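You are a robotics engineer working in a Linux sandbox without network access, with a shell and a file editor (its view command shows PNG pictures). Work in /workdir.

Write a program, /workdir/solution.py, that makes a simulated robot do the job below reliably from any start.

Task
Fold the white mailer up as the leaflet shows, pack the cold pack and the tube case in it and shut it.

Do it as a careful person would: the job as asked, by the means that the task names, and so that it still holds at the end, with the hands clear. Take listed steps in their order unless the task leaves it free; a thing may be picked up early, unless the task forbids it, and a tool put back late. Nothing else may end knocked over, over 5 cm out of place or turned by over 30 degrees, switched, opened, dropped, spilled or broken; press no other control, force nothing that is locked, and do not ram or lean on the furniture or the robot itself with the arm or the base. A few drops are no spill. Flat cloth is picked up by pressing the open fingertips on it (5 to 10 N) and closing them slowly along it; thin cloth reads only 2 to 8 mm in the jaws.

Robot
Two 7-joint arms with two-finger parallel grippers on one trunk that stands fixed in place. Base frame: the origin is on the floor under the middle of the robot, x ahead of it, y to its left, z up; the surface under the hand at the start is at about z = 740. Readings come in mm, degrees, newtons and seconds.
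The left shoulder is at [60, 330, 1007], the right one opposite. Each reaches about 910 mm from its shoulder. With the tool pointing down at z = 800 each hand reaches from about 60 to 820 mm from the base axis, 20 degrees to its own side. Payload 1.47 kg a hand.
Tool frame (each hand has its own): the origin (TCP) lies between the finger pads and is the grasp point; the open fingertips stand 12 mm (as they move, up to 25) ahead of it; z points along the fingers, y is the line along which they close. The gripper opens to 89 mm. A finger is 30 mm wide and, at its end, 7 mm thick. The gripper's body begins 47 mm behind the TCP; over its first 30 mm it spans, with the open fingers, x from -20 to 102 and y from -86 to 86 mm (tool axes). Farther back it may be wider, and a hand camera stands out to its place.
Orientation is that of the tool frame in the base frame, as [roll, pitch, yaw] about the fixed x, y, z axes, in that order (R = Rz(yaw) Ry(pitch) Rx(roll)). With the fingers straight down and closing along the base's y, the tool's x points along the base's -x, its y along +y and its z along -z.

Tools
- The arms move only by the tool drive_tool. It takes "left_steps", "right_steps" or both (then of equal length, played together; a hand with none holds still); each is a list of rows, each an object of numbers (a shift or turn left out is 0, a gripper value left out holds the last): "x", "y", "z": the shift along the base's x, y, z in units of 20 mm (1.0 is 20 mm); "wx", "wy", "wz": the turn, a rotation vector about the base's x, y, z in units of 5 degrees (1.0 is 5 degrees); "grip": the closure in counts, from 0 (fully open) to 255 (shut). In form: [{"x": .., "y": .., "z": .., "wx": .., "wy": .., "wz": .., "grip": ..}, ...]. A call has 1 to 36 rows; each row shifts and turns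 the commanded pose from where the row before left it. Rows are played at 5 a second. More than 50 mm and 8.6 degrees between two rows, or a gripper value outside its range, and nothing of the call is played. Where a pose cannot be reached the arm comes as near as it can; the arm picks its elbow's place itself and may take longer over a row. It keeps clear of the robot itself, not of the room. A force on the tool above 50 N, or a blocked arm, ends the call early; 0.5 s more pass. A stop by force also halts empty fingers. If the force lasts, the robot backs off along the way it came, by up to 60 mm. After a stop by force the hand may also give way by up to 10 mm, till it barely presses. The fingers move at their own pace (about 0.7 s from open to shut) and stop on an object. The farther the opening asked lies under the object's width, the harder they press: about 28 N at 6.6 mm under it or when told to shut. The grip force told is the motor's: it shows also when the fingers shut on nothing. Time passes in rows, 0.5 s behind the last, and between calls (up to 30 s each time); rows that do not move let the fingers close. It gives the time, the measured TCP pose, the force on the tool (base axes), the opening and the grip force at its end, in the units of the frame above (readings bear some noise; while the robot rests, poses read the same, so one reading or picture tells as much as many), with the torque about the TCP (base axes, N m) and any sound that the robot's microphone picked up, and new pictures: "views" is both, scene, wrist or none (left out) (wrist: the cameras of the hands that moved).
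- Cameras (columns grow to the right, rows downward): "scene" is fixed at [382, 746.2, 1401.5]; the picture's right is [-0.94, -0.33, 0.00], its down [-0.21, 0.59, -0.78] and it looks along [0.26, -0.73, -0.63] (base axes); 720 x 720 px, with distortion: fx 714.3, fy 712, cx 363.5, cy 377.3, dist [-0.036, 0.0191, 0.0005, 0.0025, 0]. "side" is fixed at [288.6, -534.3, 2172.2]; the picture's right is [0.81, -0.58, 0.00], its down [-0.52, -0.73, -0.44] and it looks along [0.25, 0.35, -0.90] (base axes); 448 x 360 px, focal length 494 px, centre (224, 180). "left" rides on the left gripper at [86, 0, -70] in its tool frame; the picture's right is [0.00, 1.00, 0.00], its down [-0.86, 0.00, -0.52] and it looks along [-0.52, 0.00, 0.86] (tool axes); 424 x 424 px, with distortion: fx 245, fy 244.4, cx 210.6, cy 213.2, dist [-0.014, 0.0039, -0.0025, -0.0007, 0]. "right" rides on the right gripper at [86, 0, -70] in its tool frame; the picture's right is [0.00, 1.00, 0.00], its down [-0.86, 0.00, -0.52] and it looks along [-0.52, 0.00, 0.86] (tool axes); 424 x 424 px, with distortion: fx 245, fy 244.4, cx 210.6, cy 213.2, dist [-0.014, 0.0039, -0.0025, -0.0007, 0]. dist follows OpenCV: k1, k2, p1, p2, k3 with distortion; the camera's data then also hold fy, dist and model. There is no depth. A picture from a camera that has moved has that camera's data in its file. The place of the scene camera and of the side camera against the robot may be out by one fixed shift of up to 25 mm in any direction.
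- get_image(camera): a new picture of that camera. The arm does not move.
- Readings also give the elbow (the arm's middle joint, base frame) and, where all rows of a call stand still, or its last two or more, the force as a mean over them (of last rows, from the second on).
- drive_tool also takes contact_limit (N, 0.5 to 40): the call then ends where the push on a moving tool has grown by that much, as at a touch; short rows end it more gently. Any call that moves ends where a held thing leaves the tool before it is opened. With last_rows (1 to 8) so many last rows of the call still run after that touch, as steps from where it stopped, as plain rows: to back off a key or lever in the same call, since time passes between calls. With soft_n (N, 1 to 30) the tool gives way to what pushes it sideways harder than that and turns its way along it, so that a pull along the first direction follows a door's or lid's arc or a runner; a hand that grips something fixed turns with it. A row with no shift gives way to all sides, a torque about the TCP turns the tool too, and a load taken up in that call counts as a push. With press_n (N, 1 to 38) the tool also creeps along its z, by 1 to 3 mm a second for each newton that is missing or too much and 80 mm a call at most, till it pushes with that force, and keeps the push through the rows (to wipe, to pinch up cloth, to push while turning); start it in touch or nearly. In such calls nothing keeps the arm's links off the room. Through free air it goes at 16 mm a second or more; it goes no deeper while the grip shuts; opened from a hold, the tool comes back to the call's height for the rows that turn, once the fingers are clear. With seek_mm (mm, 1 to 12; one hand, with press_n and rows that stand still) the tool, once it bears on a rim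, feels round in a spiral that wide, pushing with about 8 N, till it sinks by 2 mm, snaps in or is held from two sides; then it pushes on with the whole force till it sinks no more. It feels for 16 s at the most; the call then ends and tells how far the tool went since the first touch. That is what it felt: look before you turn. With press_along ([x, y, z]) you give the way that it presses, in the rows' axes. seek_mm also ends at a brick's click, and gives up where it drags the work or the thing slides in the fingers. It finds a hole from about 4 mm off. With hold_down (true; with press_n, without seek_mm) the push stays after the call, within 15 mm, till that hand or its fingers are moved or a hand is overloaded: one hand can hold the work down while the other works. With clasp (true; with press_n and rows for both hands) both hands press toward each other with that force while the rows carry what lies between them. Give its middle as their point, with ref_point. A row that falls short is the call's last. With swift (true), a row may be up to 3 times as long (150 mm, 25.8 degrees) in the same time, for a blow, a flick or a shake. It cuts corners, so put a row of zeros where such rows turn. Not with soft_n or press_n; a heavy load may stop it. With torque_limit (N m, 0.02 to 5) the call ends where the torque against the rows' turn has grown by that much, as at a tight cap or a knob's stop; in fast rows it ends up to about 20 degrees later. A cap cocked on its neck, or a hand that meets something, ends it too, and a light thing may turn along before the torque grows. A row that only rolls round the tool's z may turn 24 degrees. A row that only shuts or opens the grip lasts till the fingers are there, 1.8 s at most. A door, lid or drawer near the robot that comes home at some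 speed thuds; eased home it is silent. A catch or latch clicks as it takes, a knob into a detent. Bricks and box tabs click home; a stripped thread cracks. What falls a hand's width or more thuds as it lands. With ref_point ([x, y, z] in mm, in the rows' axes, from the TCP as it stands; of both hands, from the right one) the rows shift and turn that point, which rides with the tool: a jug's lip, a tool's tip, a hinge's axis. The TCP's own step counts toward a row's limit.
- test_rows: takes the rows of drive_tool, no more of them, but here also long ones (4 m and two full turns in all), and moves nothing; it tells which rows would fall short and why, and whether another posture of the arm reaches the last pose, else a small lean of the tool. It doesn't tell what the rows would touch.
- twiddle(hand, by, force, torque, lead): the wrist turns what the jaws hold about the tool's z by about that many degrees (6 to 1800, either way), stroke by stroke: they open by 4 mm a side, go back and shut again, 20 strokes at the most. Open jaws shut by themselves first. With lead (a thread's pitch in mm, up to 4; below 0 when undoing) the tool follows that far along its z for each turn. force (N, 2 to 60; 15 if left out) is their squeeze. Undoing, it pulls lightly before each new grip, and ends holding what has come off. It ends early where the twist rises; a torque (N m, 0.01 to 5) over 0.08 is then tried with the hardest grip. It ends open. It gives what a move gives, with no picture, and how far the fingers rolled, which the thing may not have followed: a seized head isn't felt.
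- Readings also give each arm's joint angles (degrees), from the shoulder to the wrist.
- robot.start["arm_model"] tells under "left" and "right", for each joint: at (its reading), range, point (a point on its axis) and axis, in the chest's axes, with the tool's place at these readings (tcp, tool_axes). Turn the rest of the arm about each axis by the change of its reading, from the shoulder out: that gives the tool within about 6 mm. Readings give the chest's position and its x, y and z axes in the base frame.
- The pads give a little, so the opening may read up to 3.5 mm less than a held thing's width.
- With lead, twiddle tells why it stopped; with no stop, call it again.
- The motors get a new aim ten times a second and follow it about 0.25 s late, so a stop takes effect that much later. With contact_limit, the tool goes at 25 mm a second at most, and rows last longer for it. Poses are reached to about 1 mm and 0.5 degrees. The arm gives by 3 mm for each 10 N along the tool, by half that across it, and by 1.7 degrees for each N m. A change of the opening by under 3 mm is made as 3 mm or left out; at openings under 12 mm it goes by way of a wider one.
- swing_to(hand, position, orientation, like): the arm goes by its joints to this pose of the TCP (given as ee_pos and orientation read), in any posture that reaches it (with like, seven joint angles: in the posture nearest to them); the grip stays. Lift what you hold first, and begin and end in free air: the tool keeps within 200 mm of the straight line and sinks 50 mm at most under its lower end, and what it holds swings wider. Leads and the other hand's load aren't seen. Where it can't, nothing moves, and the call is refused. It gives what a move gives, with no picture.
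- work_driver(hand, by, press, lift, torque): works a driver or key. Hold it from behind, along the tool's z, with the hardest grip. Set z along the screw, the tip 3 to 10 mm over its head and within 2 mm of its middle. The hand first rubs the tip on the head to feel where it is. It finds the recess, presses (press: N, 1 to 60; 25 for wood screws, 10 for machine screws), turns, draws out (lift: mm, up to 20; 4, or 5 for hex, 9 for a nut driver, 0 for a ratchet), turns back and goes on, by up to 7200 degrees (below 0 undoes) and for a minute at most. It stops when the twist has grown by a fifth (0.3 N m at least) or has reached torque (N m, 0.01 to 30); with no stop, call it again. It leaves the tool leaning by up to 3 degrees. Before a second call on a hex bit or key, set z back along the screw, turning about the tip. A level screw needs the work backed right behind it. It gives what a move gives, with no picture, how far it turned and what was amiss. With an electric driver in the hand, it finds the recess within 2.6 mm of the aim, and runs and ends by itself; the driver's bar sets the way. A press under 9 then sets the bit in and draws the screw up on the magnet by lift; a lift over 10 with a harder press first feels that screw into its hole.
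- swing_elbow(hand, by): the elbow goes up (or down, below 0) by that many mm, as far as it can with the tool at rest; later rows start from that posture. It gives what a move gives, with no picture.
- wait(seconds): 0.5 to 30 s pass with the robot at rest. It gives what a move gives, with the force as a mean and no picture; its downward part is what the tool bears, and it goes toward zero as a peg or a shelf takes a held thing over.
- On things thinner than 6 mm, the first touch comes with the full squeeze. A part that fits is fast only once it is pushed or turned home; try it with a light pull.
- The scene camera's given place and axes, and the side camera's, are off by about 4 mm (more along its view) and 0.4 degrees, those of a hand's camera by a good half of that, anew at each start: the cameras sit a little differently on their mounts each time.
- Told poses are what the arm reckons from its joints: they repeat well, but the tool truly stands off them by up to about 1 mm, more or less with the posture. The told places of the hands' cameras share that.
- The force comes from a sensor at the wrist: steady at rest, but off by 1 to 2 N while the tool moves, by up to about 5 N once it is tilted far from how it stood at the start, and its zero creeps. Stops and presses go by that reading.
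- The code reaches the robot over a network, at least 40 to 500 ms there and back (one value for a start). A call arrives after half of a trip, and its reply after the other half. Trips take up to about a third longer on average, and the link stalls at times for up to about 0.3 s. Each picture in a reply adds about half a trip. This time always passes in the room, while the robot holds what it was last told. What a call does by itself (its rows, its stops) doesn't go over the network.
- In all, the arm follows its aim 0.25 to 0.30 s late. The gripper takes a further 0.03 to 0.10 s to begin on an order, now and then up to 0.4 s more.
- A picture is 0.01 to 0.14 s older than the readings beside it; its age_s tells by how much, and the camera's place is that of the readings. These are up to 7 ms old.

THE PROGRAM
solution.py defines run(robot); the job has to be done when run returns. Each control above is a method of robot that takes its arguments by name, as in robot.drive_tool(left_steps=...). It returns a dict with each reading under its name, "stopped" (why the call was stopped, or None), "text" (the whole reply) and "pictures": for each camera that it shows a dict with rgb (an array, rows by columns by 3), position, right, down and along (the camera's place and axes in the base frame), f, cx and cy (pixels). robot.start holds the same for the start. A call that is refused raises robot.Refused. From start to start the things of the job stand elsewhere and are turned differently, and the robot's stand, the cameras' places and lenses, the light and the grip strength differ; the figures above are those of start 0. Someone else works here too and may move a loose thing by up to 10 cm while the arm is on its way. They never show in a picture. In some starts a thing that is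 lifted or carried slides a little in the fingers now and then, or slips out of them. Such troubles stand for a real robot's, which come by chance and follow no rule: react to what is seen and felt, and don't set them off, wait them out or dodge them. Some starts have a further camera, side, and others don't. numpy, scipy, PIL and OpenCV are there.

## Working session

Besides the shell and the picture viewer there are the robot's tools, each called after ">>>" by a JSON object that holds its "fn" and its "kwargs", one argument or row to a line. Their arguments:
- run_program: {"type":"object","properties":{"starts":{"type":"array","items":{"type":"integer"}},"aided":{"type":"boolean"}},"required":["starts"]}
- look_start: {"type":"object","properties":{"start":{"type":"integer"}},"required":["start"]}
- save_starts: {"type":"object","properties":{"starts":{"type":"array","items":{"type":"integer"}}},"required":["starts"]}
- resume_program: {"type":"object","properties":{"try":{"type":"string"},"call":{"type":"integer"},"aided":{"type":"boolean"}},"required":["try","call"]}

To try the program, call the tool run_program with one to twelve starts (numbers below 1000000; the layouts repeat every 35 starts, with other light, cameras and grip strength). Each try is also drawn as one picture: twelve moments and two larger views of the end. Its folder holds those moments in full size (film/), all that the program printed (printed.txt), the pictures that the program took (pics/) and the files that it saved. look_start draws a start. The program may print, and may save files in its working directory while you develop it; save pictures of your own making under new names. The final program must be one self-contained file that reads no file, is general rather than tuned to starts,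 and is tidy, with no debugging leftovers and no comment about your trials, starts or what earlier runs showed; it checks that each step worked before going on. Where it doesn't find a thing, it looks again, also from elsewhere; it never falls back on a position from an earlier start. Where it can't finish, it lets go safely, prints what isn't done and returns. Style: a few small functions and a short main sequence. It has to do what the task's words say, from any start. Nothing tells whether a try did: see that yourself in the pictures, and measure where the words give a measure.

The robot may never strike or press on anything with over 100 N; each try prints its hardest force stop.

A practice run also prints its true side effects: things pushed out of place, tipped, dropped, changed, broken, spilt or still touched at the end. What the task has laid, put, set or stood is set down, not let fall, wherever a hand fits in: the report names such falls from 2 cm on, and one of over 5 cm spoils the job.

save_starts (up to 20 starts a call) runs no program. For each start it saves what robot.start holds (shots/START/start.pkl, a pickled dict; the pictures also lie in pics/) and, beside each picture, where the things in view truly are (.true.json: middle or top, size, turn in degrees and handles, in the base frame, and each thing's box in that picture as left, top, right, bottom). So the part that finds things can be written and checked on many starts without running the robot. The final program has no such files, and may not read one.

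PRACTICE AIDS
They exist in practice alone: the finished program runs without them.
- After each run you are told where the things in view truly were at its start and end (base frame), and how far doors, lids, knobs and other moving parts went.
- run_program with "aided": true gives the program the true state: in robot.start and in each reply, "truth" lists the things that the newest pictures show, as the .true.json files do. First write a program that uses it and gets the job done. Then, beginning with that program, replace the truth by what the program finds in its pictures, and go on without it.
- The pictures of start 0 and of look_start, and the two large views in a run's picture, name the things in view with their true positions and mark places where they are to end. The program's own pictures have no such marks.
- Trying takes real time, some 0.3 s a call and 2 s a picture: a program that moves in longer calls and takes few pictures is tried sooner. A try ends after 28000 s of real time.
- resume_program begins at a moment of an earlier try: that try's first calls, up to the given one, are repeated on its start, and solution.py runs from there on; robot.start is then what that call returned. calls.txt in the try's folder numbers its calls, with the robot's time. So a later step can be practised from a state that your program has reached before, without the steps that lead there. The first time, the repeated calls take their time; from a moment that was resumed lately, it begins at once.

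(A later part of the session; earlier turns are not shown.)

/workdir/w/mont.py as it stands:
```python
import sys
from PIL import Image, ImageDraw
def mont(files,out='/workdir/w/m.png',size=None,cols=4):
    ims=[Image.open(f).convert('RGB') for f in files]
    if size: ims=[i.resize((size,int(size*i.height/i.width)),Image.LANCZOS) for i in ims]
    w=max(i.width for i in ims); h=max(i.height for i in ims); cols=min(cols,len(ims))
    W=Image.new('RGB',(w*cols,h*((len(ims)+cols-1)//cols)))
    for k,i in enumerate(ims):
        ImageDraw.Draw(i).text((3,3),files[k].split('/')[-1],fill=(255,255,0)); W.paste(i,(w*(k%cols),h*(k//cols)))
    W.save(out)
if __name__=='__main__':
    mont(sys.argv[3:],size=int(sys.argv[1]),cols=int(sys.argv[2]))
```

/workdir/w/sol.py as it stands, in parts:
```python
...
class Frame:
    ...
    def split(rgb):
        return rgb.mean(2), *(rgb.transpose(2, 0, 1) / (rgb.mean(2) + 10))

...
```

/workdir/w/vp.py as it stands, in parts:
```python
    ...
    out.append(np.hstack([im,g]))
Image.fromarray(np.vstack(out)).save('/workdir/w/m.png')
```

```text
truly, at the end (base frame, mm): white mailer middle [471.0, 1.0, 741.0], turned 90.0 degrees; cold pack middle [476.0, -3.0, 751.0], turned -92.0 degrees; white mailer inside top [467.0, 1.0, 743.0], turned 90.0 degrees; tube case middle [473.0, 2.0, 771.0], turned -90.0 degrees; white mailer right wall top middle [471.0, 92.0, 805.0], turned to 80.1 degrees (shut 90.0, open 0.0); white mailer left wall top middle [471.0, -89.0, 805.0], turned to 80.4 degrees (shut 90.0, open 0.0); white mailer right lid wing middle [469.0, 81.0, 779.0], turned to 96.2 degrees (shut 90.0, open 0.0); white mailer right back ear middle [441.0, 91.0, 771.0], turned to 89.5 degrees (shut 90.0, open 0.0); white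 mailer left lid wing middle [470.0, -81.0, 779.0], turned to 90.0 degrees (shut 90.0, open 0.0); white mailer left back ear middle [442.0, -89.0, 771.0], turned to 89.5 degrees (shut 90.0, open 0.0); white mailer right outer wall middle [471.0, 95.0, 773.0], turned to 89.6 degrees (shut 90.0, open 0.0); white mailer right inner wall middle [471.0, 88.0, 775.0], turned to 99.1 degrees (shut 90.0, open 0.0); white mailer left outer wall middle [471.0, -92.0, 773.0], turned to 89.6 degrees (shut 90.0, open 0.0); white mailer left inner wall middle [471.0, -85.0, 775.0], turned to 98.8 degrees (shut 90.0, open 0.0); white mailer lid middle [471.0, 1.0, 802.0], turned to 91.3 degrees (shut 90.0, open 0.0); white mailer back wall middle [417.0, 1.0, 773.0], turned to 91.2 degrees (shut 90.0, open 0.0)
truly, parts that move: white mailer tuck flap turns from 90 (shut) to 0 (open) degrees: -0 at the start, -0 to 121.2 on the way, 88.3 at the end; white mailer lid turns from 90 (shut) to 0 (open) degrees: -0 at the start, -33.8 to 91.3 on the way, 91.3 at the end; white mailer right lid wing turns from 90 (shut) to 0 (open) degrees: 0 at the start, 0 to 172 on the way, 96.2 at the end; white mailer left lid wing turns from 90 (shut) to 0 (open) degrees: 0 at the start, -9.4 to 172 on the way, 90 at the end; white mailer left front ear turns from 90 (shut) to 0 (open) degrees: -0 at the start, -7.5 to 159.3 on the way, 89.5 at the end; white mailer back wall turns from 90 (shut) to 0 (open) degrees: -0 at the start, -0.1 to 146.2 on the way, 91.2 at the end; white mailer left inner wall turns from 90 (shut) to 0 (open) degrees: 0 at the start, 0 to 109.4 on the way, 98.8 at the end; white mailer left wall top turns from 90 (shut) to 0 (open) degrees: 0 at the start, 0 to 99.2 on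 the way, 80.4 at the end
The mailer is folded, packed and shut.

start 111: the program ran to its end; ended at 773 s after 310 calls; force stops 0; side effects: none; picture: runs/077_start111/film.png
truly, at the start (base frame, mm): white mailer middle [684.0, -31.0, 741.0], turned 70.0 degrees; cold pack middle [783.0, 398.0, 748.0], turned -28.0 degrees; white mailer inside top [680.0, -30.0, 743.0], turned 70.0 degrees; tube case middle [761.0, -389.0, 751.0], turned -24.0 degrees
truly, at the end (base frame, mm): white mailer middle [572.0, -4.0, 741.0], turned 89.0 degrees; cold pack middle [576.0, -2.0, 751.0], turned 89.0 degrees; white mailer inside top [568.0, -4.0, 743.0], turned 89.0 degrees; tube case middle [575.0, -4.0, 771.0], turned -91.0 degrees; white mailer left wall top middle [571.0, -94.0, 805.0], turned to 80.7 degrees (shut 90.0, open 0.0); white mailer right wall top middle [573.0, 86.0, 805.0], turned to 80.1 degrees (shut 90.0, open 0.0); white mailer left lid wing middle [570.0, -86.0, 779.0], turned to 90.4 degrees (shut 90.0, open 0.0); white mailer left back ear middle [541.0, -94.0, 771.0], turned to 89.5 degrees (shut 90.0, open 0.0); white mailer right back ear middle [543.0, 87.0, 771.0], turned to 89.5 degrees (shut 90.0, open 0.0); white mailer right lid wing middle [571.0, 76.0, 779.0], turned to 95.7 degrees (shut 90.0, open 0.0); white mailer left outer wall middle [571.0, -97.0, 773.0], turned to 89.6 degrees (shut 90.0, open 0.0); white mailer left inner wall middle [571.0, -90.0, 775.0], turned to 98.5 degrees (shut 90.0, open 0.0); white mailer right outer wall middle [573.0, 90.0, 773.0], turned to 89.6 degrees (shut 90.0, open 0.0); white mailer right inner wall middle [573.0, 83.0, 775.0], turned to 99.2 degrees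 (shut 90.0, open 0.0); white mailer lid middle [572.0, -4.0, 802.0], turned to 91.3 degrees (shut 90.0, open 0.0); white mailer left front ear middle [602.0, -94.0, 772.0], turned to 89.5 degrees (shut 90.0, open 0.0)
truly, parts that move: white mailer left inner wall turns from 90 (shut) to 0 (open) degrees: 0 at the start, 0 to 110.3 on the way, 98.5 at the end; white mailer left wall top turns from 90 (shut) to 0 (open) degrees: 0 at the start, 0 to 98.4 on the way, 80.7 at the end; white mailer left outer wall turns from 90 (shut) to 0 (open) degrees: -0 at the start, -0.4 to 90.3 on the way, 89.6 at the end; white mailer left back ear turns from 90 (shut) to 0 (open) degrees: 0 at the start, -22.5 to 167.9 on the way, 89.5 at the end; white mailer left front ear turns from 90 (shut) to 0 (open) degrees: -0 at the start, -5.3 to 160.5 on the way, 89.5 at the end; white mailer left lid wing turns from 90 (shut) to 0 (open) degrees: 0 at the start, -7.1 to 172 on the way, 90.4 at the end; white mailer right lid wing turns from 90 (shut) to 0 (open) degrees: 0 at the start, 0 to 172 on the way, 95.7 at the end; white mailer right back ear turns from 90 (shut) to 0 (open) degrees: 0 at the start, -22.5 to 167.9 on the way, 89.5 at the end
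The mailer is folded, packed and shut.

start 112: the program ran to its end; ended at 817 s after 349 calls; force stops 1, the hardest at 50 N; side effects: none; picture: runs/077_start112/film.png
truly, at the start (base frame, mm): white mailer middle [562.0, 83.0, 741.0], turned -76.0 degrees; cold pack middle [565.0, 458.0, 748.0], turned -33.0 degrees; white mailer inside top [566.0, 84.0, 743.0], turned -76.0 degrees; tube case middle [501.0, -209.0, 751.0], turned -155.0 degrees; white mailer right front ear middle [508.0, -48.0, 741.0], turned to -0.0 degrees (shut 90.0, open 0.0); white mailer right outer wall middle [592.0, -38.0, 741.0], turned to -0.0 degrees (shut 90.0, open 0.0); white mailer right wall top middle [601.0, -72.0, 741.0], turned to 0.0 degrees (shut 90.0, open 0.0); white mailer front wall middle [479.0, 62.0, 741.0], turned to 0.0 degrees (shut 90.0, open 0.0); white mailer right inner wall middle [609.0, -106.0, 741.0], turned to 0.0 degrees (shut 90.0, open 0.0); white mailer left front ear middle [453.0, 173.0, 741.0], turned to -0.0 degrees (shut 90.0, open 0.0); white mailer left wall top middle [523.0, 238.0, 741.0], turned to 0.0 degrees (shut 90.0, open 0.0); white mailer left inner wall middle [515.0, 271.0, 741.0], turned to 0.0 degrees (shut 90.0, open 0.0); white mailer left outer wall middle [532.0, 204.0, 741.0], turned to -0.0 degrees (shut 90.0, open 0.0); white mailer right back ear middle [671.0, -7.0, 741.0], turned to 0.0 degrees (shut 90.0, open 0.0); white mailer back wall middle [645.0, 104.0, 741.0], turned to -0.0 degrees (shut 90.0, open 0.0); white mailer left back ear middle [616.0, 214.0, 741.0], turned to 0.0 degrees (shut 90.0, open 0.0)
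truly, at the end (base frame, mm): white mailer middle [478.0, 2.0, 741.0], turned 88.0 degrees; cold pack middle [483.0, 7.0, 751.0], turned 88.0 degrees; white mailer inside top [474.0, 2.0, 743.0], turned 88.0 degrees; tube case middle [482.0, 2.0, 771.0], turned 88.0 degrees; white mailer left wall top middle [475.0, -89.0, 805.0], turned to 80.7 degrees (shut 90.0, open 0.0); white mailer right wall top middle [481.0, 92.0, 805.0], turned to 79.9 degrees (shut 90.0, open 0.0); white mailer left lid wing middle [474.0, -81.0, 779.0], turned to 89.5 degrees (shut 90.0, open 0.0); white mailer left back ear middle [446.0, -88.0, 771.0], turned to 89.5 degrees (shut 90.0, open 0.0); white mailer right back ear middle [451.0, 93.0, 771.0], turned to 89.5 degrees (shut 90.0, open 0.0); white mailer right lid wing middle [479.0, 81.0, 779.0], turned to 96.5 degrees (shut 90.0, open 0.0); white mailer left outer wall middle [475.0, -92.0, 773.0], turned to 89.6 degrees (shut 90.0, open 0.0); white mailer left inner wall middle [475.0, -85.0, 775.0], turned to 98.6 degrees (shut 90.0, open 0.0); white mailer right outer wall middle [481.0, 95.0, 773.0], turned to 89.6 degrees (shut 90.0, open 0.0); white mailer right inner wall middle [481.0, 88.0, 775.0], turned to 99.3 degrees (shut 90.0, open 0.0); white mailer left front ear middle [506.0, -89.0, 772.0], turned to 89.5 degrees (shut 90.0, open 0.0); white mailer lid middle [478.0, 2.0, 802.0], turned to 91.3 degrees (shut 90.0, open 0.0)
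truly, parts that move: white mailer right front ear turns from 90 (shut) to 0 (open) degrees: -0 at the start, -8.4 to 158.7 on the way, 89.5 at the end; white mailer right outer wall turns from 90 (shut) to 0 (open) degrees: -0 at the start, -0 to 90.4 on the way, 89.6 at the end; white mailer right wall top turns from 90 (shut) to 0 (open) degrees: 0 at the start, 0 to 90.4 on the way, 79.9 at the end; white mailer front wall turns from 90 (shut) to 0 (open) degrees: 0 at the start, 0 to 138.8 on the way, 89.2 at the end; white mailer right inner wall turns from 90 (shut) to 0 (open) degrees: 0 at the start, 0 to 110.2 on the way, 99.3 at the end; white mailer left front ear turns from 90 (shut) to 0 (open) degrees: -0 at the start, -8.4 to 160.7 on the way, 89.5 at the end; white mailer left wall top turns from 90 (shut) to 0 (open) degrees: 0 at the start, -0.1 to 99.3 on the way, 80.7 at the end; white mailer left inner wall turns from 90 (shut) to 0 (open) degrees: 0 at the start, -0.1 to 109.8 on the way, 98.6 at the end
roll_side_wall: stopped in row 1 (left hand): the force on the tool passed its limit at 50 N (the readings are from after the stop); the commanded pose is now the measured one
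The mailer is folded, packed and shut.

start 113: the program ran to its end; ended at 844 s after 339 calls; force stops 0; side effects: none; picture: runs/077_start113/film.png
truly, at the start (base frame, mm): white mailer middle [583.0, -54.0, 741.0], turned 85.0 degrees; cold pack middle [612.0, 337.0, 748.0], turned -103.0 degrees; white mailer inside top [579.0, -53.0, 743.0], turned 85.0 degrees; tube case middle [522.0, -424.0, 751.0], turned -34.0 degrees; white mailer right lid wing middle [424.0, 66.0, 741.0], turned to 0.0 degrees (shut 90.0, open 0.0); white mailer right back ear middle [510.0, 67.0, 741.0], turned to 0.0 degrees (shut 90.0, open 0.0); white mailer right inner wall middle [601.0, 140.0, 741.0], turned to 0.0 degrees (shut 90.0, open 0.0); white mailer right wall top middle [598.0, 105.0, 741.0], turned to 0.0 degrees (shut 90.0, open 0.0); white mailer right outer wall middle [594.0, 71.0, 741.0], turned to -0.0 degrees (shut 90.0, open 0.0); white mailer lid middle [414.0, -38.0, 741.0], turned to -0.0 degrees (shut 90.0, open 0.0); white mailer back wall middle [498.0, -46.0, 741.0], turned to -0.0 degrees (shut 90.0, open 0.0); white mailer tuck flap middle [335.0, -31.0, 741.0], turned to -0.0 degrees (shut 90.0, open 0.0); white mailer left lid wing middle [405.0, -143.0, 741.0], turned to 0.0 degrees (shut 90.0, open 0.0); white mailer left back ear middle [489.0, -159.0, 741.0], turned to 0.0 degrees (shut 90.0, open 0.0); white mailer left wall top middle [569.0, -213.0, 741.0], turned to 0.0 degrees (shut 90.0, open 0.0); white mailer left inner wall middle [566.0, -247.0, 741.0], turned to 0.0 degrees (shut 90.0, open 0.0)
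truly, at the end (base frame, mm): white mailer middle [469.0, 2.0, 741.0], turned 90.0 degrees; cold pack middle [473.0, -2.0, 751.0], turned -90.0 degrees; white mailer inside top [465.0, 2.0, 743.0], turned 90.0 degrees; tube case middle [471.0, 2.0, 771.0], turned -90.0 degrees; white mailer left wall top middle [469.0, -88.0, 805.0], turned to 81.4 degrees (shut 90.0, open 0.0); white mailer right wall top middle [469.0, 92.0, 805.0], turned to 81.7 degrees (shut 90.0, open 0.0); white mailer left lid wing middle [468.0, -80.0, 779.0], turned to 90.2 degrees (shut 90.0, open 0.0); white mailer left back ear middle [439.0, -88.0, 771.0], turned to 89.5 degrees (shut 90.0, open 0.0); white mailer right lid wing middle [468.0, 82.0, 779.0], turned to 95.8 degrees (shut 90.0, open 0.0); white mailer right back ear middle [440.0, 92.0, 771.0], turned to 89.5 degrees (shut 90.0, open 0.0); white mailer left outer wall middle [469.0, -92.0, 773.0], turned to 89.6 degrees (shut 90.0, open 0.0); white mailer left inner wall middle [469.0, -84.0, 775.0], turned to 97.8 degrees (shut 90.0, open 0.0); white mailer right outer wall middle [469.0, 95.0, 773.0], turned to 89.6 degrees (shut 90.0, open 0.0); white mailer right inner wall middle [469.0, 88.0, 775.0], turned to 97.6 degrees (shut 90.0, open 0.0); white mailer lid middle [469.0, 2.0, 802.0], turned to 91.3 degrees (shut 90.0, open 0.0); white mailer left front ear middle [499.0, -88.0, 772.0], turned to 89.5 degrees (shut 90.0, open 0.0)
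truly, parts that move: white mailer right lid wing turns from 90 (shut) to 0 (open) degrees: 0 at the start, 0 to 172 on the way, 95.8 at the end; white mailer right back ear turns from 90 (shut) to 0 (open) degrees: 0 at the start, -28 to 169 on the way, 89.5 at the end; white mailer right inner wall turns from 90 (shut) to 0 (open) degrees: 0 at the start, 0 to 107.9 on the way, 97.6 at the end; white mailer right wall top turns from 90 (shut) to 0 (open) degrees: 0 at the start, 0 to 98.8 on the way, 81.7 at the end; white mailer right outer wall turns from 90 (shut) to 0 (open) degrees: -0 at the start, -0 to 90.4 on the way, 89.6 at the end; white mailer lid turns from 90 (shut) to 0 (open) degrees: -0 at the start, -34.6 to 91.3 on the way, 91.3 at the end; white mailer back wall turns from 90 (shut) to 0 (open) degrees: -0 at the start, -0.1 to 147 on the way, 91.2 at the end; white mailer tuck flap turns from 90 (shut) to 0 (open) degrees: -0 at the start, -0 to 121 on the way, 88.3 at the end
The mailer is folded, packed and shut.

start 114: the program ran to its end; ended at 731 s after 335 calls; force stops 0; side effects: none; picture: runs/077_start114/film.png
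truly, at the start (base frame, mm): white mailer middle [547.0, 40.0, 741.0], turned -167.0 degrees; cold pack middle [568.0, 473.0, 748.0], turned 62.0 degrees; white mailer inside top [548.0, 36.0, 743.0], turned -167.0 degrees; tube case middle [490.0, -265.0, 751.0], turned -57.0 degrees; white mailer right lid wing middle [481.0, -149.0, 741.0], turned to 0.0 degrees (shut 90.0, open 0.0); white mailer right back ear middle [454.0, -67.0, 741.0], turned to 0.0 degrees (shut 90.0, open 0.0); white mailer lid middle [584.0, -126.0, 741.0], turned to -0.0 degrees (shut 90.0, open 0.0); white mailer front wall middle [528.0, 123.0, 741.0], turned to 0.0 degrees (shut 90.0, open 0.0); white mailer tuck flap middle [602.0, -204.0, 741.0], turned to -0.0 degrees (shut 90.0, open 0.0); white mailer right wall top middle [391.0, 5.0, 741.0], turned to 0.0 degrees (shut 90.0, open 0.0); white mailer right outer wall middle [425.0, 12.0, 741.0], turned to -0.0 degrees (shut 90.0, open 0.0); white mailer right inner wall middle [357.0, -3.0, 741.0], turned to 0.0 degrees (shut 90.0, open 0.0); white mailer right front ear middle [417.0, 97.0, 741.0], turned to -0.0 degrees (shut 90.0, open 0.0); white mailer back wall middle [566.0, -44.0, 741.0], turned to -0.0 degrees (shut 90.0, open 0.0); white mailer left front ear middle [639.0, 147.0, 741.0], turned to -0.0 degrees (shut 90.0, open 0.0); white mailer left lid wing middle [687.0, -103.0, 741.0], turned to 0.0 degrees (shut 90.0, open 0.0)
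truly, at the end (base frame, mm): white mailer middle [468.0, -7.0, 741.0], turned 90.0 degrees; cold pack middle [473.0, -3.0, 751.0], turned 90.0 degrees; white mailer inside top [464.0, -7.0, 743.0], turned 90.0 degrees; tube case middle [471.0, -5.0, 771.0], turned -91.0 degrees; white mailer left wall top middle [468.0, -97.0, 805.0], turned to 81.2 degrees (shut 90.0, open 0.0); white mailer right wall top middle [469.0, 83.0, 805.0], turned to 80.2 degrees (shut 90.0, open 0.0); white mailer right lid wing middle [468.0, 76.0, 779.0], turned to 89.2 degrees (shut 90.0, open 0.0); white mailer left lid wing middle [467.0, -86.0, 779.0], turned to 95.8 degrees (shut 90.0, open 0.0); white mailer left back ear middle [438.0, -97.0, 771.0], turned to 89.5 degrees (shut 90.0, open 0.0); white mailer right back ear middle [439.0, 84.0, 771.0], turned to 89.5 degrees (shut 90.0, open 0.0); white mailer left outer wall middle [468.0, -100.0, 773.0], turned to 89.6 degrees (shut 90.0, open 0.0); white mailer right outer wall middle [469.0, 87.0, 773.0], turned to 89.6 degrees (shut 90.0, open 0.0); white mailer left inner wall middle [468.0, -93.0, 775.0], turned to 98.0 degrees (shut 90.0, open 0.0); white mailer right inner wall middle [469.0, 80.0, 775.0], turned to 99.1 degrees (shut 90.0, open 0.0); white mailer lid middle [468.0, -7.0, 802.0], turned to 91.3 degrees (shut 90.0, open 0.0); white mailer left front ear middle [498.0, -97.0, 772.0], turned to 89.5 degrees (shut 90.0, open 0.0)
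truly, parts that move: white mailer right lid wing turns from 90 (shut) to 0 (open) degrees: 0 at the start, -7.9 to 172 on the way, 89.2 at the end; white mailer right back ear turns from 90 (shut) to 0 (open) degrees: 0 at the start, -27.9 to 166.9 on the way, 89.5 at the end; white mailer lid turns from 90 (shut) to 0 (open) degrees: -0 at the start, -34.6 to 91.3 on the way, 91.3 at the end; white mailer front wall turns from 90 (shut) to 0 (open) degrees: 0 at the start, 0 to 137.7 on the way, 89.2 at the end; white mailer tuck flap turns from 90 (shut) to 0 (open) degrees: -0 at the start, -0 to 120.6 on the way, 88.3 at the end; white mailer right wall top turns from 90 (shut) to 0 (open) degrees: 0 at the start, 0 to 99.1 on the way, 80.2 at the end; white mailer right outer wall turns from 90 (shut) to 0 (open) degrees: -0 at the start, -0 to 90.4 on the way, 89.6 at the end; white mailer right inner wall turns from 90 (shut) to 0 (open) degrees: 0 at the start, 0 to 110.3 on the way, 99.1 at the end
The mailer is folded, packed and shut.

start 115: the program ran to its end; ended at 739 s after 335 calls; force stops 0; side effects: none; picture: runs/077_start115/film.png
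truly, at the start (base frame, mm): white mailer middle [595.0, -65.0, 741.0], turned -15.0 degrees; cold pack middle [500.0, 402.0, 748.0], turned 35.0 degrees; white mailer inside top [596.0, -61.0, 743.0], turned -15.0 degrees; tube case middle [563.0, -236.0, 751.0], turned 158.0 degrees; white mailer left lid wing middle [536.0, 126.0, 741.0], turned to 0.0 degrees (shut 90.0, open 0.0); white mailer left back ear middle [507.0, 45.0, 741.0], turned to 0.0 degrees (shut 90.0, open 0.0); white mailer left inner wall middle [408.0, -16.0, 741.0], turned to -0.0 degrees (shut 90.0, open 0.0); white mailer left wall top middle [441.0, -24.0, 741.0], turned to -0.0 degrees (shut 90.0, open 0.0); white mailer left outer wall middle [474.0, -33.0, 741.0], turned to -0.0 degrees (shut 90.0, open 0.0); white mailer left front ear middle [464.0, -117.0, 741.0], turned to -0.0 degrees (shut 90.0, open 0.0); white mailer lid middle [638.0, 99.0, 741.0], turned to -0.0 degrees (shut 90.0, open 0.0); white mailer back wall middle [617.0, 18.0, 741.0], turned to -0.0 degrees (shut 90.0, open 0.0); white mailer tuck flap middle [659.0, 177.0, 741.0], turned to -0.0 degrees (shut 90.0, open 0.0); white mailer front wall middle [574.0, -147.0, 741.0], turned to 0.0 degrees (shut 90.0, open 0.0); white mailer right lid wing middle [740.0, 73.0, 741.0], turned to 0.0 degrees (shut 90.0, open 0.0); white mailer right front ear middle [684.0, -175.0, 741.0], turned to -0.0 degrees (shut 90.0, open 0.0)
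truly, at the end (base frame, mm): white mailer middle [471.0, -1.0, 741.0], turned 89.0 degrees; cold pack middle [474.0, 1.0, 751.0], turned 89.0 degrees; white mailer inside top [467.0, 0.0, 743.0], turned 89.0 degrees; tube case middle [474.0, 1.0, 771.0], turned 90.0 degrees; white mailer left wall top middle [470.0, -91.0, 805.0], turned to 80.5 degrees (shut 90.0, open 0.0); white mailer right wall top middle [471.0, 90.0, 805.0], turned to 80.5 degrees (shut 90.0, open 0.0); white mailer left lid wing middle [469.0, -83.0, 779.0], turned to 89.5 degrees (shut 90.0, open 0.0); white mailer left back ear middle [440.0, -90.0, 771.0], turned to 89.5 degrees (shut 90.0, open 0.0); white mailer right lid wing middle [470.0, 79.0, 779.0], turned to 95.1 degrees (shut 90.0, open 0.0); white mailer right back ear middle [442.0, 90.0, 771.0], turned to 89.5 degrees (shut 90.0, open 0.0); white mailer left outer wall middle [470.0, -94.0, 773.0], turned to 89.6 degrees (shut 90.0, open 0.0); white mailer left inner wall middle [470.0, -87.0, 775.0], turned to 98.8 degrees (shut 90.0, open 0.0); white mailer right outer wall middle [471.0, 93.0, 773.0], turned to 89.6 degrees (shut 90.0, open 0.0); white mailer right inner wall middle [471.0, 86.0, 775.0], turned to 98.7 degrees (shut 90.0, open 0.0); white mailer lid middle [470.0, -1.0, 802.0], turned to 91.3 degrees (shut 90.0, open 0.0); white mailer left front ear middle [500.0, -91.0, 772.0], turned to 89.5 degrees (shut 90.0, open 0.0)
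truly, parts that move: white mailer left lid wing turns from 90 (shut) to 0 (open) degrees: 0 at the start, -6.9 to 172 on the way, 89.5 at the end; white mailer left back ear turns from 90 (shut) to 0 (open) degrees: 0 at the start, -24.8 to 165.1 on the way, 89.5 at the end; white mailer left inner wall turns from 90 (shut) to 0 (open) degrees: -0 at the start, -0 to 111 on the way, 98.8 at the end; white mailer left wall top turns from 90 (shut) to 0 (open) degrees: -0 at the start, -0 to 99.2 on the way, 80.5 at the end; white mailer left outer wall turns from 90 (shut) to 0 (open) degrees: -0 at the start, -0.4 to 90.3 on the way, 89.6 at the end; white mailer left front ear turns from 90 (shut) to 0 (open) degrees: -0 at the start, -7.4 to 160.4 on the way, 89.5 at the end; white mailer lid turns from 90 (shut) to 0 (open) degrees: -0 at the start, -33.8 to 91.3 on the way, 91.3 at the end; white mailer back wall turns from 90 (shut) to 0 (open) degrees: -0 at the start, -0.1 to 145.3 on the way, 91.2 at the end
The mailer is folded, packed and shut.

start 116: the program ran to its end; ended at 748 s after 298 calls; force stops 0; side effects: none; picture: runs/077_start116/film.png
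truly, at the start (base frame, mm): white mailer middle [609.0, -3.0, 741.0], turned 128.0 degrees; cold pack middle [678.0, 481.0, 748.0], turned -105.0 degrees; white mailer inside top [606.0, -5.0, 743.0], turned 128.0 degrees; tube case middle [716.0, -322.0, 751.0], turned -71.0 degrees
truly, at the end (base frame, mm): white mailer middle [525.0, -1.0, 741.0], turned 90.0 degrees; cold pack middle [530.0, -4.0, 751.0], turned -91.0 degrees; white mailer inside top [521.0, -1.0, 743.0], turned 90.0 degrees; tube case middle [529.0, -1.0, 771.0], turned -90.0 degrees; white mailer left wall top middle [525.0, -91.0, 805.0], turned to 80.8 degrees (shut 90.0, open 0.0); white mailer right wall top middle [525.0, 89.0, 805.0], turned to 80.4 degrees (shut 90.0, open 0.0); white mailer left lid wing middle [524.0, -80.0, 779.0], turned to 95.8 degrees (shut 90.0, open 0.0); white mailer left back ear middle [495.0, -91.0, 771.0], turned to 89.5 degrees (shut 90.0, open 0.0); white mailer right lid wing middle [524.0, 81.0, 779.0], turned to 90.2 degrees (shut 90.0, open 0.0); white mailer right back ear middle [496.0, 89.0, 771.0], turned to 89.5 degrees (shut 90.0, open 0.0); white mailer left outer wall middle [525.0, -94.0, 773.0], turned to 89.6 degrees (shut 90.0, open 0.0); white mailer left inner wall middle [525.0, -87.0, 775.0], turned to 98.4 degrees (shut 90.0, open 0.0); white mailer right outer wall middle [525.0, 93.0, 773.0], turned to 89.6 degrees (shut 90.0, open 0.0); white mailer right inner wall middle [525.0, 86.0, 775.0], turned to 98.8 degrees (shut 90.0, open 0.0); white mailer lid middle [525.0, -1.0, 802.0], turned to 91.3 degrees (shut 90.0, open 0.0); white mailer left front ear middle [555.0, -91.0, 772.0], turned to 89.5 degrees (shut 90.0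, open 0.0)
truly, parts that move: white mailer right inner wall turns from 90 (shut) to 0 (open) degrees: 0 at the start, 0 to 102.2 on the way, 98.8 at the end; white mailer right front ear turns from 90 (shut) to 0 (open) degrees: -0 at the start, -6.6 to 161.1 on the way, 89.5 at the end; white mailer right wall top turns from 90 (shut) to 0 (open) degrees: 0 at the start, -0.1 to 98.9 on the way, 80.4 at the end; white mailer right outer wall turns from 90 (shut) to 0 (open) degrees: -0 at the start, -0.4 to 90.4 on the way, 89.6 at the end; white mailer right back ear turns from 90 (shut) to 0 (open) degrees: 0 at the start, -26.3 to 165.1 on the way, 89.5 at the end; white mailer front wall turns from 90 (shut) to 0 (open) degrees: 0 at the start, 0 to 138 on the way, 89.2 at the end; white mailer left lid wing turns from 90 (shut) to 0 (open) degrees: 0 at the start, 0 to 172 on the way, 95.8 at the end; white mailer left back ear turns from 90 (shut) to 0 (open) degrees: 0 at the start, -26.3 to 166.5 on the way, 89.5 at the end
The mailer is folded, packed and shut.
```

```bash
cd /workdir; ls runs/077_start109 runs/077_start109/film; ls runs/077_start109/pics | tail -12; grep -n -i -B6 -A6 "50 N\|passed its limit" runs/077_start112/calls.txt | cut -c1-260 | head -60; head -5 runs/077_start112/calls.txt | cut -c1-300
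```

```text
runs/077_start109:
calls.txt
film
film.png
pics
printed.txt
solution.py

runs/077_start109/film:
00_0s.png
01_26s.png
02_52s.png
03_80s.png
04_112s.png
05_140s.png
06_234s.png
07_311s.png
08_386s.png
09_490s.png
10_608s.png
11_730s.png
373_right.json
373_right.png
375_right.json
375_right.png
378_left.json
378_left.png
379_right.json
379_right.png
392_left.json
392_left.png
393_right.json
393_right.png
1 3.9 s swing_to
2 7.8 s swing_to
3 10.1 s drive_tool
4 10.3 s get_image
5 10.8 s get_image
```

View /workdir/runs/077_start109/film.png

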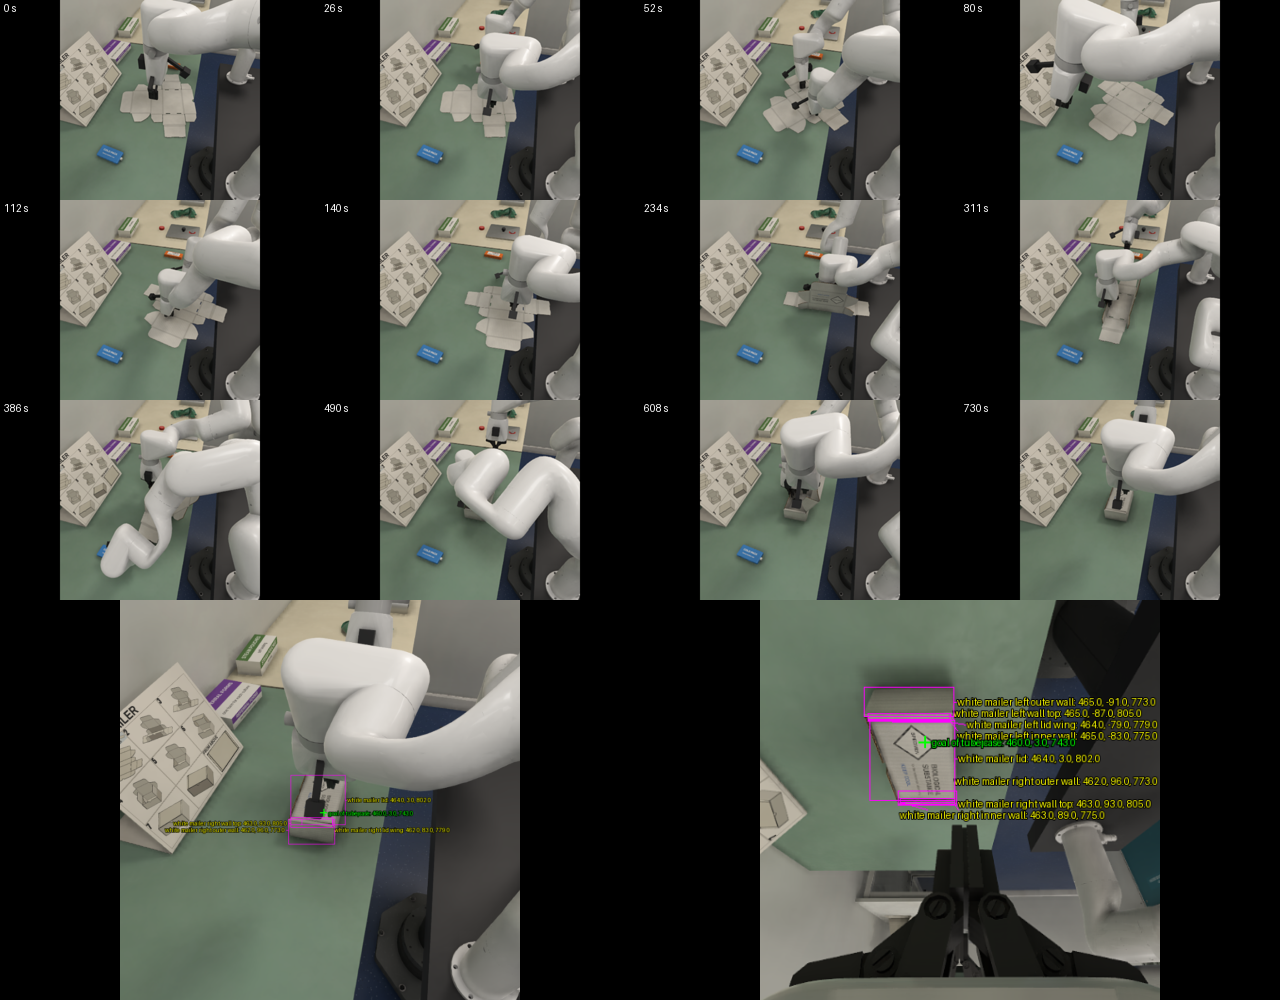

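```bash
cd /workdir; cat > w/ends.py <<'E'
"""ends.py RUN -> w/m.png : last look into the box and last picture of each try"""
import sys, glob, numpy as np, cv2
tiles=[]
for r in sorted(glob.glob(f'/workdir/runs/{sys.argv[1]}_*')):
    P=sorted(glob.glob(r+'/pics/*_left.png')+glob.glob(r+'/pics/*_right.png'))
    t=[cv2.imread(p) for p in (P[-5],P[-1])]
    t=[cv2.resize(a[20:300,72:352],(250,250),interpolation=cv2.INTER_AREA) for a in t]
    t=np.hstack(t); cv2.putText(t,r.split('start')[-1],(5,20),0,0.7,(0,0,255),2); tiles.append(t)
while len(tiles)%3: tiles.append(tiles[0]*0)
cv2.imwrite('/workdir/w/m.png',np.vstack([np.hstack(tiles[i:i+3]) for i in range(0,len(tiles),3)]))
E
python3 w/ends.py 077; grep -n "stop" runs/077_start112/calls.txt | cut -c1-200| head; grep -n "stop" runs/077_start109/calls.txt | cut -c1-200 | head -20
```

```text
(no output)
```

View /workdir/w/m.png

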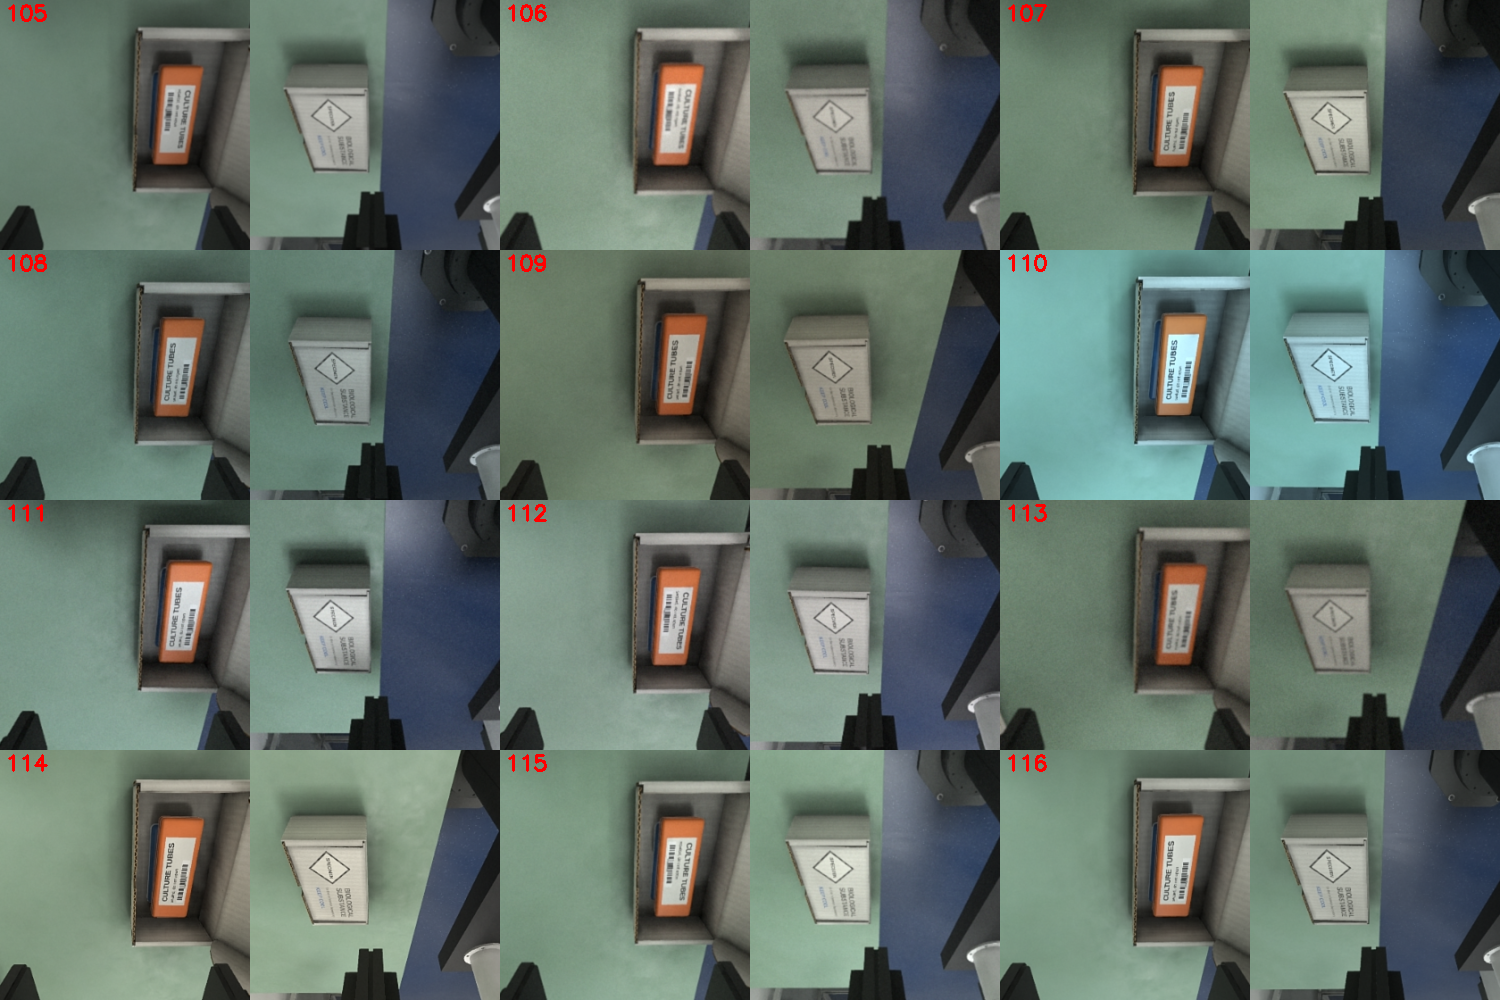

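```bash
cd /workdir; awk '{printf "%s:%s:%s ", $1,$2,substr($4,1,5)}' runs/077_start112/calls.txt | fold -w 220 | sed -n 12,22p; echo; awk '{printf "%s:%s:%s ", $1,$2,substr($4,1,5)}' runs/077_start109/calls.txt | fold -w 220 | sed -n 1,8p; ls runs/077_start112/pics | grep png | tr '\n' ' '
```

```text
5:drive 163:451.9:drive 164:453.3:drive 165:454.4:drive 166:455.6:wait 167:457.7:drive 168:459.5:drive 169:461.3:drive 170:463.3:drive 171:465.1:drive 172:466.9:drive 173:470.4:swing 174:472.6:swing 175:475.4:drive 176:4
75.7:get_i 177:476.2:get_i 178:481.2:drive 179:481.5:get_i 180:482.0:get_i 181:483.5:drive 182:483.8:get_i 183:484.3:get_i 184:486.3:drive 185:488.1:drive 186:490.9:drive 187:493.5:drive 188:495.3:drive 189:496.3:drive 1
90:496.6:get_i 191:497.8:drive 192:498.1:get_i 193:500.4:drive 194:501.8:drive 195:504.2:drive 196:506.5:drive 197:506.8:get_i 198:507.3:get_i 199:509.1:drive 200:511.1:drive 201:513.9:drive 202:516.5:drive 203:518.3:dri
ve 204:519.3:drive 205:519.6:get_i 206:523.7:drive 207:525.3:drive 208:526.7:drive 209:528.3:drive 210:530.1:drive 211:536.1:drive 212:539.3:drive 213:539.6:get_i 214:543.8:drive 215:548.2:drive 216:552.5:drive 217:556.2
:drive 218:558.2:drive 219:559.6:drive 220:561.0:drive 221:562.4:drive 222:563.8:drive 223:565.2:drive 224:568.1:drive 225:569.5:drive 226:571.4:drive 227:574.6:drive 228:574.9:get_i 229:581.8:drive 230:584.2:drive 231:5
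88.2:drive 232:590.6:drive 233:592.2:drive 234:595.2:drive 235:598.6:drive 236:598.9:get_i 237:604.1:drive 238:608.7:drive 239:612.3:drive 240:614.3:drive 241:617.5:drive 242:617.8:get_i 243:622.0:drive 244:622.3:get_i 2
45:625.8:drive 246:627.8:drive 247:629.2:drive 248:630.9:drive 249:632.9:drive 250:633.2:get_i 251:633.6:get_i 252:635.9:drive 253:637.7:drive 254:640.5:drive 255:643.1:drive 256:644.9:drive 257:645.9:drive 258:646.2:get
_i 259:651.4:drive 260:656.0:drive 261:659.2:drive 262:662.1:drive 263:664.0:drive 264:667.3:drive 265:667.6:get_i 266:671.0:drive 267:671.3:get_i 268:674.7:drive 269:676.7:drive 270:678.1:drive 271:679.7:drive 272:681.7
:drive 273:682.0:get_i 274:682.4:get_i 275:685.4:drive 276:685.7:get_i 277:688.1:drive 278:691.8:swing 279:693.5:drive 280:693.8:get_i 281:695.2:drive 282:695.5:get_i 283:696.9:drive 284:698.9:drive 285:701.9:drive 286:7
03.1:drive 287:703.4:get_i 288:708.6:drive 289:709.6:drive 290:709.9:get_i 291:710.4:get_i 292:713.8:drive 293:717.1:drive 294:718.1:drive 295:720.2:drive 296:724.2:drive 297:726.1:drive 298:726.4:get_i 299:726.9:get_i 3
00:729.9:drive 301:730.2:get_i 302:733.2:drive 303:734.2:drive 304:734.5:get_i 305:734.9:get_i 306:737.2:drive 307:737.5:get_i 308:739.7:drive 309:743.9:swing 310:745.6:drive 311:745.9:get_i 312:747.3:drive 313:747.6:get

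1:3.9:swing 2:7.4:swing 3:9.6:drive 4:9.7:get_i 5:9.8:get_i 6:14.0:drive 7:14.1:get_i 8:14.2:get_i 9:17.1:swing 10:18.5:drive 11:18.6:get_i 12:19.6:drive 13:19.7:get_i 14:20.8:drive 15:22.6:drive 16:24.6:drive 17:25.6:dr
ive 18:27.2:drive 19:27.3:get_i 20:29.4:drive 21:31.3:drive 22:32.5:drive 23:32.5:get_i 24:33.8:drive 25:35.0:swing 26:37.8:swing 27:39.0:drive 28:39.1:get_i 29:39.2:get_i 30:44.0:drive 31:45.4:drive 32:51.9:drive 33:53.
0:drive 34:56.6:drive 35:56.7:get_i 36:56.8:get_i 37:61.2:drive 38:62.6:drive 39:67.0:drive 40:68.1:wait 41:69.9:drive 42:71.5:drive 43:73.1:drive 44:74.9:drive 45:76.5:drive 46:78.1:drive 47:79.9:swing 48:81.8:swing 49:
84.2:drive 50:84.3:get_i 51:84.4:get_i 52:87.9:drive 53:88.0:get_i 54:88.1:get_i 55:89.5:swing 56:90.5:swing 57:91.3:drive 58:91.4:get_i 59:91.5:get_i 60:95.4:drive 61:96.8:drive 62:102.7:drive 63:104.5:drive 64:107.7:dr
ive 65:107.9:get_i 66:108.0:get_i 67:112.0:drive 68:113.4:drive 69:117.0:drive 70:118.1:drive 71:121.3:drive 72:121.4:get_i 73:121.5:get_i 74:125.5:drive 75:126.8:drive 76:128.3:drive 77:129.4:drive 78:132.4:drive 79:132
.5:get_i 80:132.6:get_i 81:136.6:drive 82:137.6:drive 83:139.2:drive 84:140.0:drive 85:140.1:get_i 86:144.4:swing 87:147.2:drive 88:155.2:drive 89:161.1:drive 90:191.7:wait 91:198.3:drive 92:200.1:drive 93:204.8:swing 94
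:206.6:drive 95:210.6:drive 96:210.8:get_i 97:211.0:get_i 98:214.5:drive 99:216.7:drive 100:217.7:drive 101:219.3:drive 102:220.1:drive 103:220.2:get_i 104:224.8:swing 105:226.9:drive 106:234.0:drive 107:264.5:wait 108:2
68.7:drive 109:270.7:drive 110:275.4:swing 111:277.0:drive 112:278.9:drive 113:279.0:get_i 114:282.1:drive 115:285.1:drive 116:285.1:get_i 117:285.3:get_i 118:288.5:drive 119:291.7:drive 120:293.8:drive 121:296.3:drive 1
000_left.png 000_right.png 000_scene.png 000_side.png 005_left.png 006_right.png 009_left.png 010_right.png 014_right.png 016_right.png 024_right.png 029_right.png 035_left.png 036_right.png 046_left.png 047_right.png 056_left.png 057_right.png 065_left.png 066_right.png 074_left.png 075_right.png 081_left.png 095_left.png 096_right.png 103_right.png 114_left.png 118_left.png 119_right.png 129_right.png 143_right.png 148_left.png 150_right.png 157_left.png 171_left.png 180_left.png 187_left.png 212_left.png 213_right.png 215_left.png 216_right.png 218_left.png 219_right.png 227_left.png 229_left.png 234_left.png 235_right.png 242_right.png 251_right.png 267_right.png 276_right.png 283_right.png 285_right.png 291_left.png 292_right.png 299_left.png 307_left.png 309_left.png 315_left.png 316_right.png 318_left.png 323_left.png 325_left.png 330_left.png 333_right.png 334_left.png 342_left.png 343_right.png 345_left.png 348_left.png 349_right.png 351_right.png 355_right.png 357_right.png 362_right.png 365_left.png 366_right.png 374_left.png 375_right.png 377_right.png 380_left.png 381_right.png 394_left.png 395_right.png 
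```

```bash
cd /workdir; sed -n 138,172p runs/077_start112/calls.txt | tr '\n' ';'; python3 w/mont.py 424 4 runs/077_start112/pics/{171_left,180_left,187_left,212_left,213_right,215_left,218_left,219_right}.png
```

```text
138 379.1 s drive_tool;139 379.4 s get_image;140 384.2 s drive_tool;141 385.8 s drive_tool;142 387.2 s drive_tool;143 388.9 s drive_tool;144 390.7 s drive_tool;145 396.8 s drive_tool;146 400.0 s drive_tool;147 400.3 s get_image;148 405.8 s drive_tool;149 407.8 s drive_tool;150 418.6 s wait;151 422.6 s drive_tool;152 426.1 s drive_tool;153 426.4 s get_image;154 430.5 s drive_tool;155 434.9 s drive_tool;156 439.1 s drive_tool;157 442.8 s drive_tool;158 444.8 s drive_tool;159 446.2 s drive_tool;160 447.6 s drive_tool;161 449.1 s drive_tool;162 450.5 s drive_tool;163 451.9 s drive_tool;164 453.3 s drive_tool;165 454.4 s drive_tool;166 455.6 s wait;167 457.7 s drive_tool;168 459.5 s drive_tool;169 461.3 s drive_tool;170 463.3 s drive_tool;171 465.1 s drive_tool;172 466.9 s drive_tool;
```

View /workdir/w/m.png

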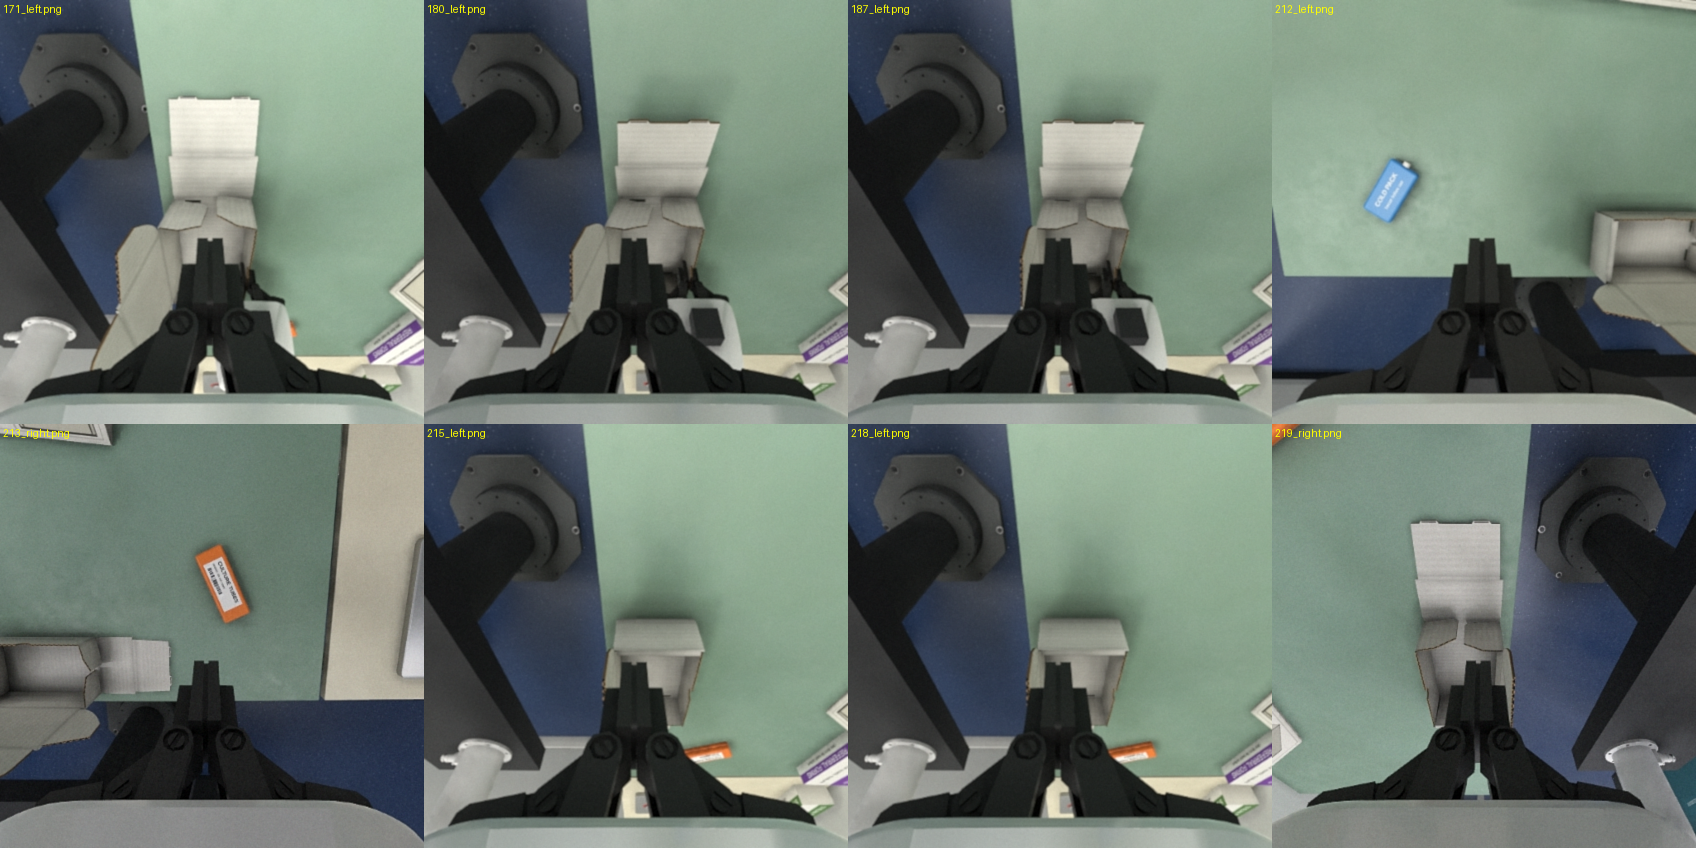

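```bash
cd /workdir; cat > solution.py <<'E'
import re, numpy as np
def run(robot):
    def show(tag, r):
        T={t['name'].replace('white mailer ',''):t for t in robot.get_image(camera='left').get('truth') or []}
        T.update({t['name'].replace('white mailer ',''):t for t in robot.get_image(camera='scene').get('truth') or []})
        print(tag, np.round(r['left_ee_pos'],1), r['left_ft_force'], r['left_grip_width'], r.get('stopped'), re.findall('heard:.*', r['text']), {k:t.get('now') for k,t in T.items() if 'right' in k and 'wing' not in k or k in ('back wall','front wall')}, T.get('white mailer',{}).get('centre'), T.get('white mailer',{}).get('yaw'))
    show('start', robot.start)
    show('shut', robot.drive_tool(left_steps=[dict(grip=255)]*5))
    for k in range(6):
        show(k, robot.drive_tool(left_steps=[dict(z=-4/60)]*3))
    show('open', robot.drive_tool(left_steps=[dict(grip=154)]*5))
E
```

```text
(no output)
```

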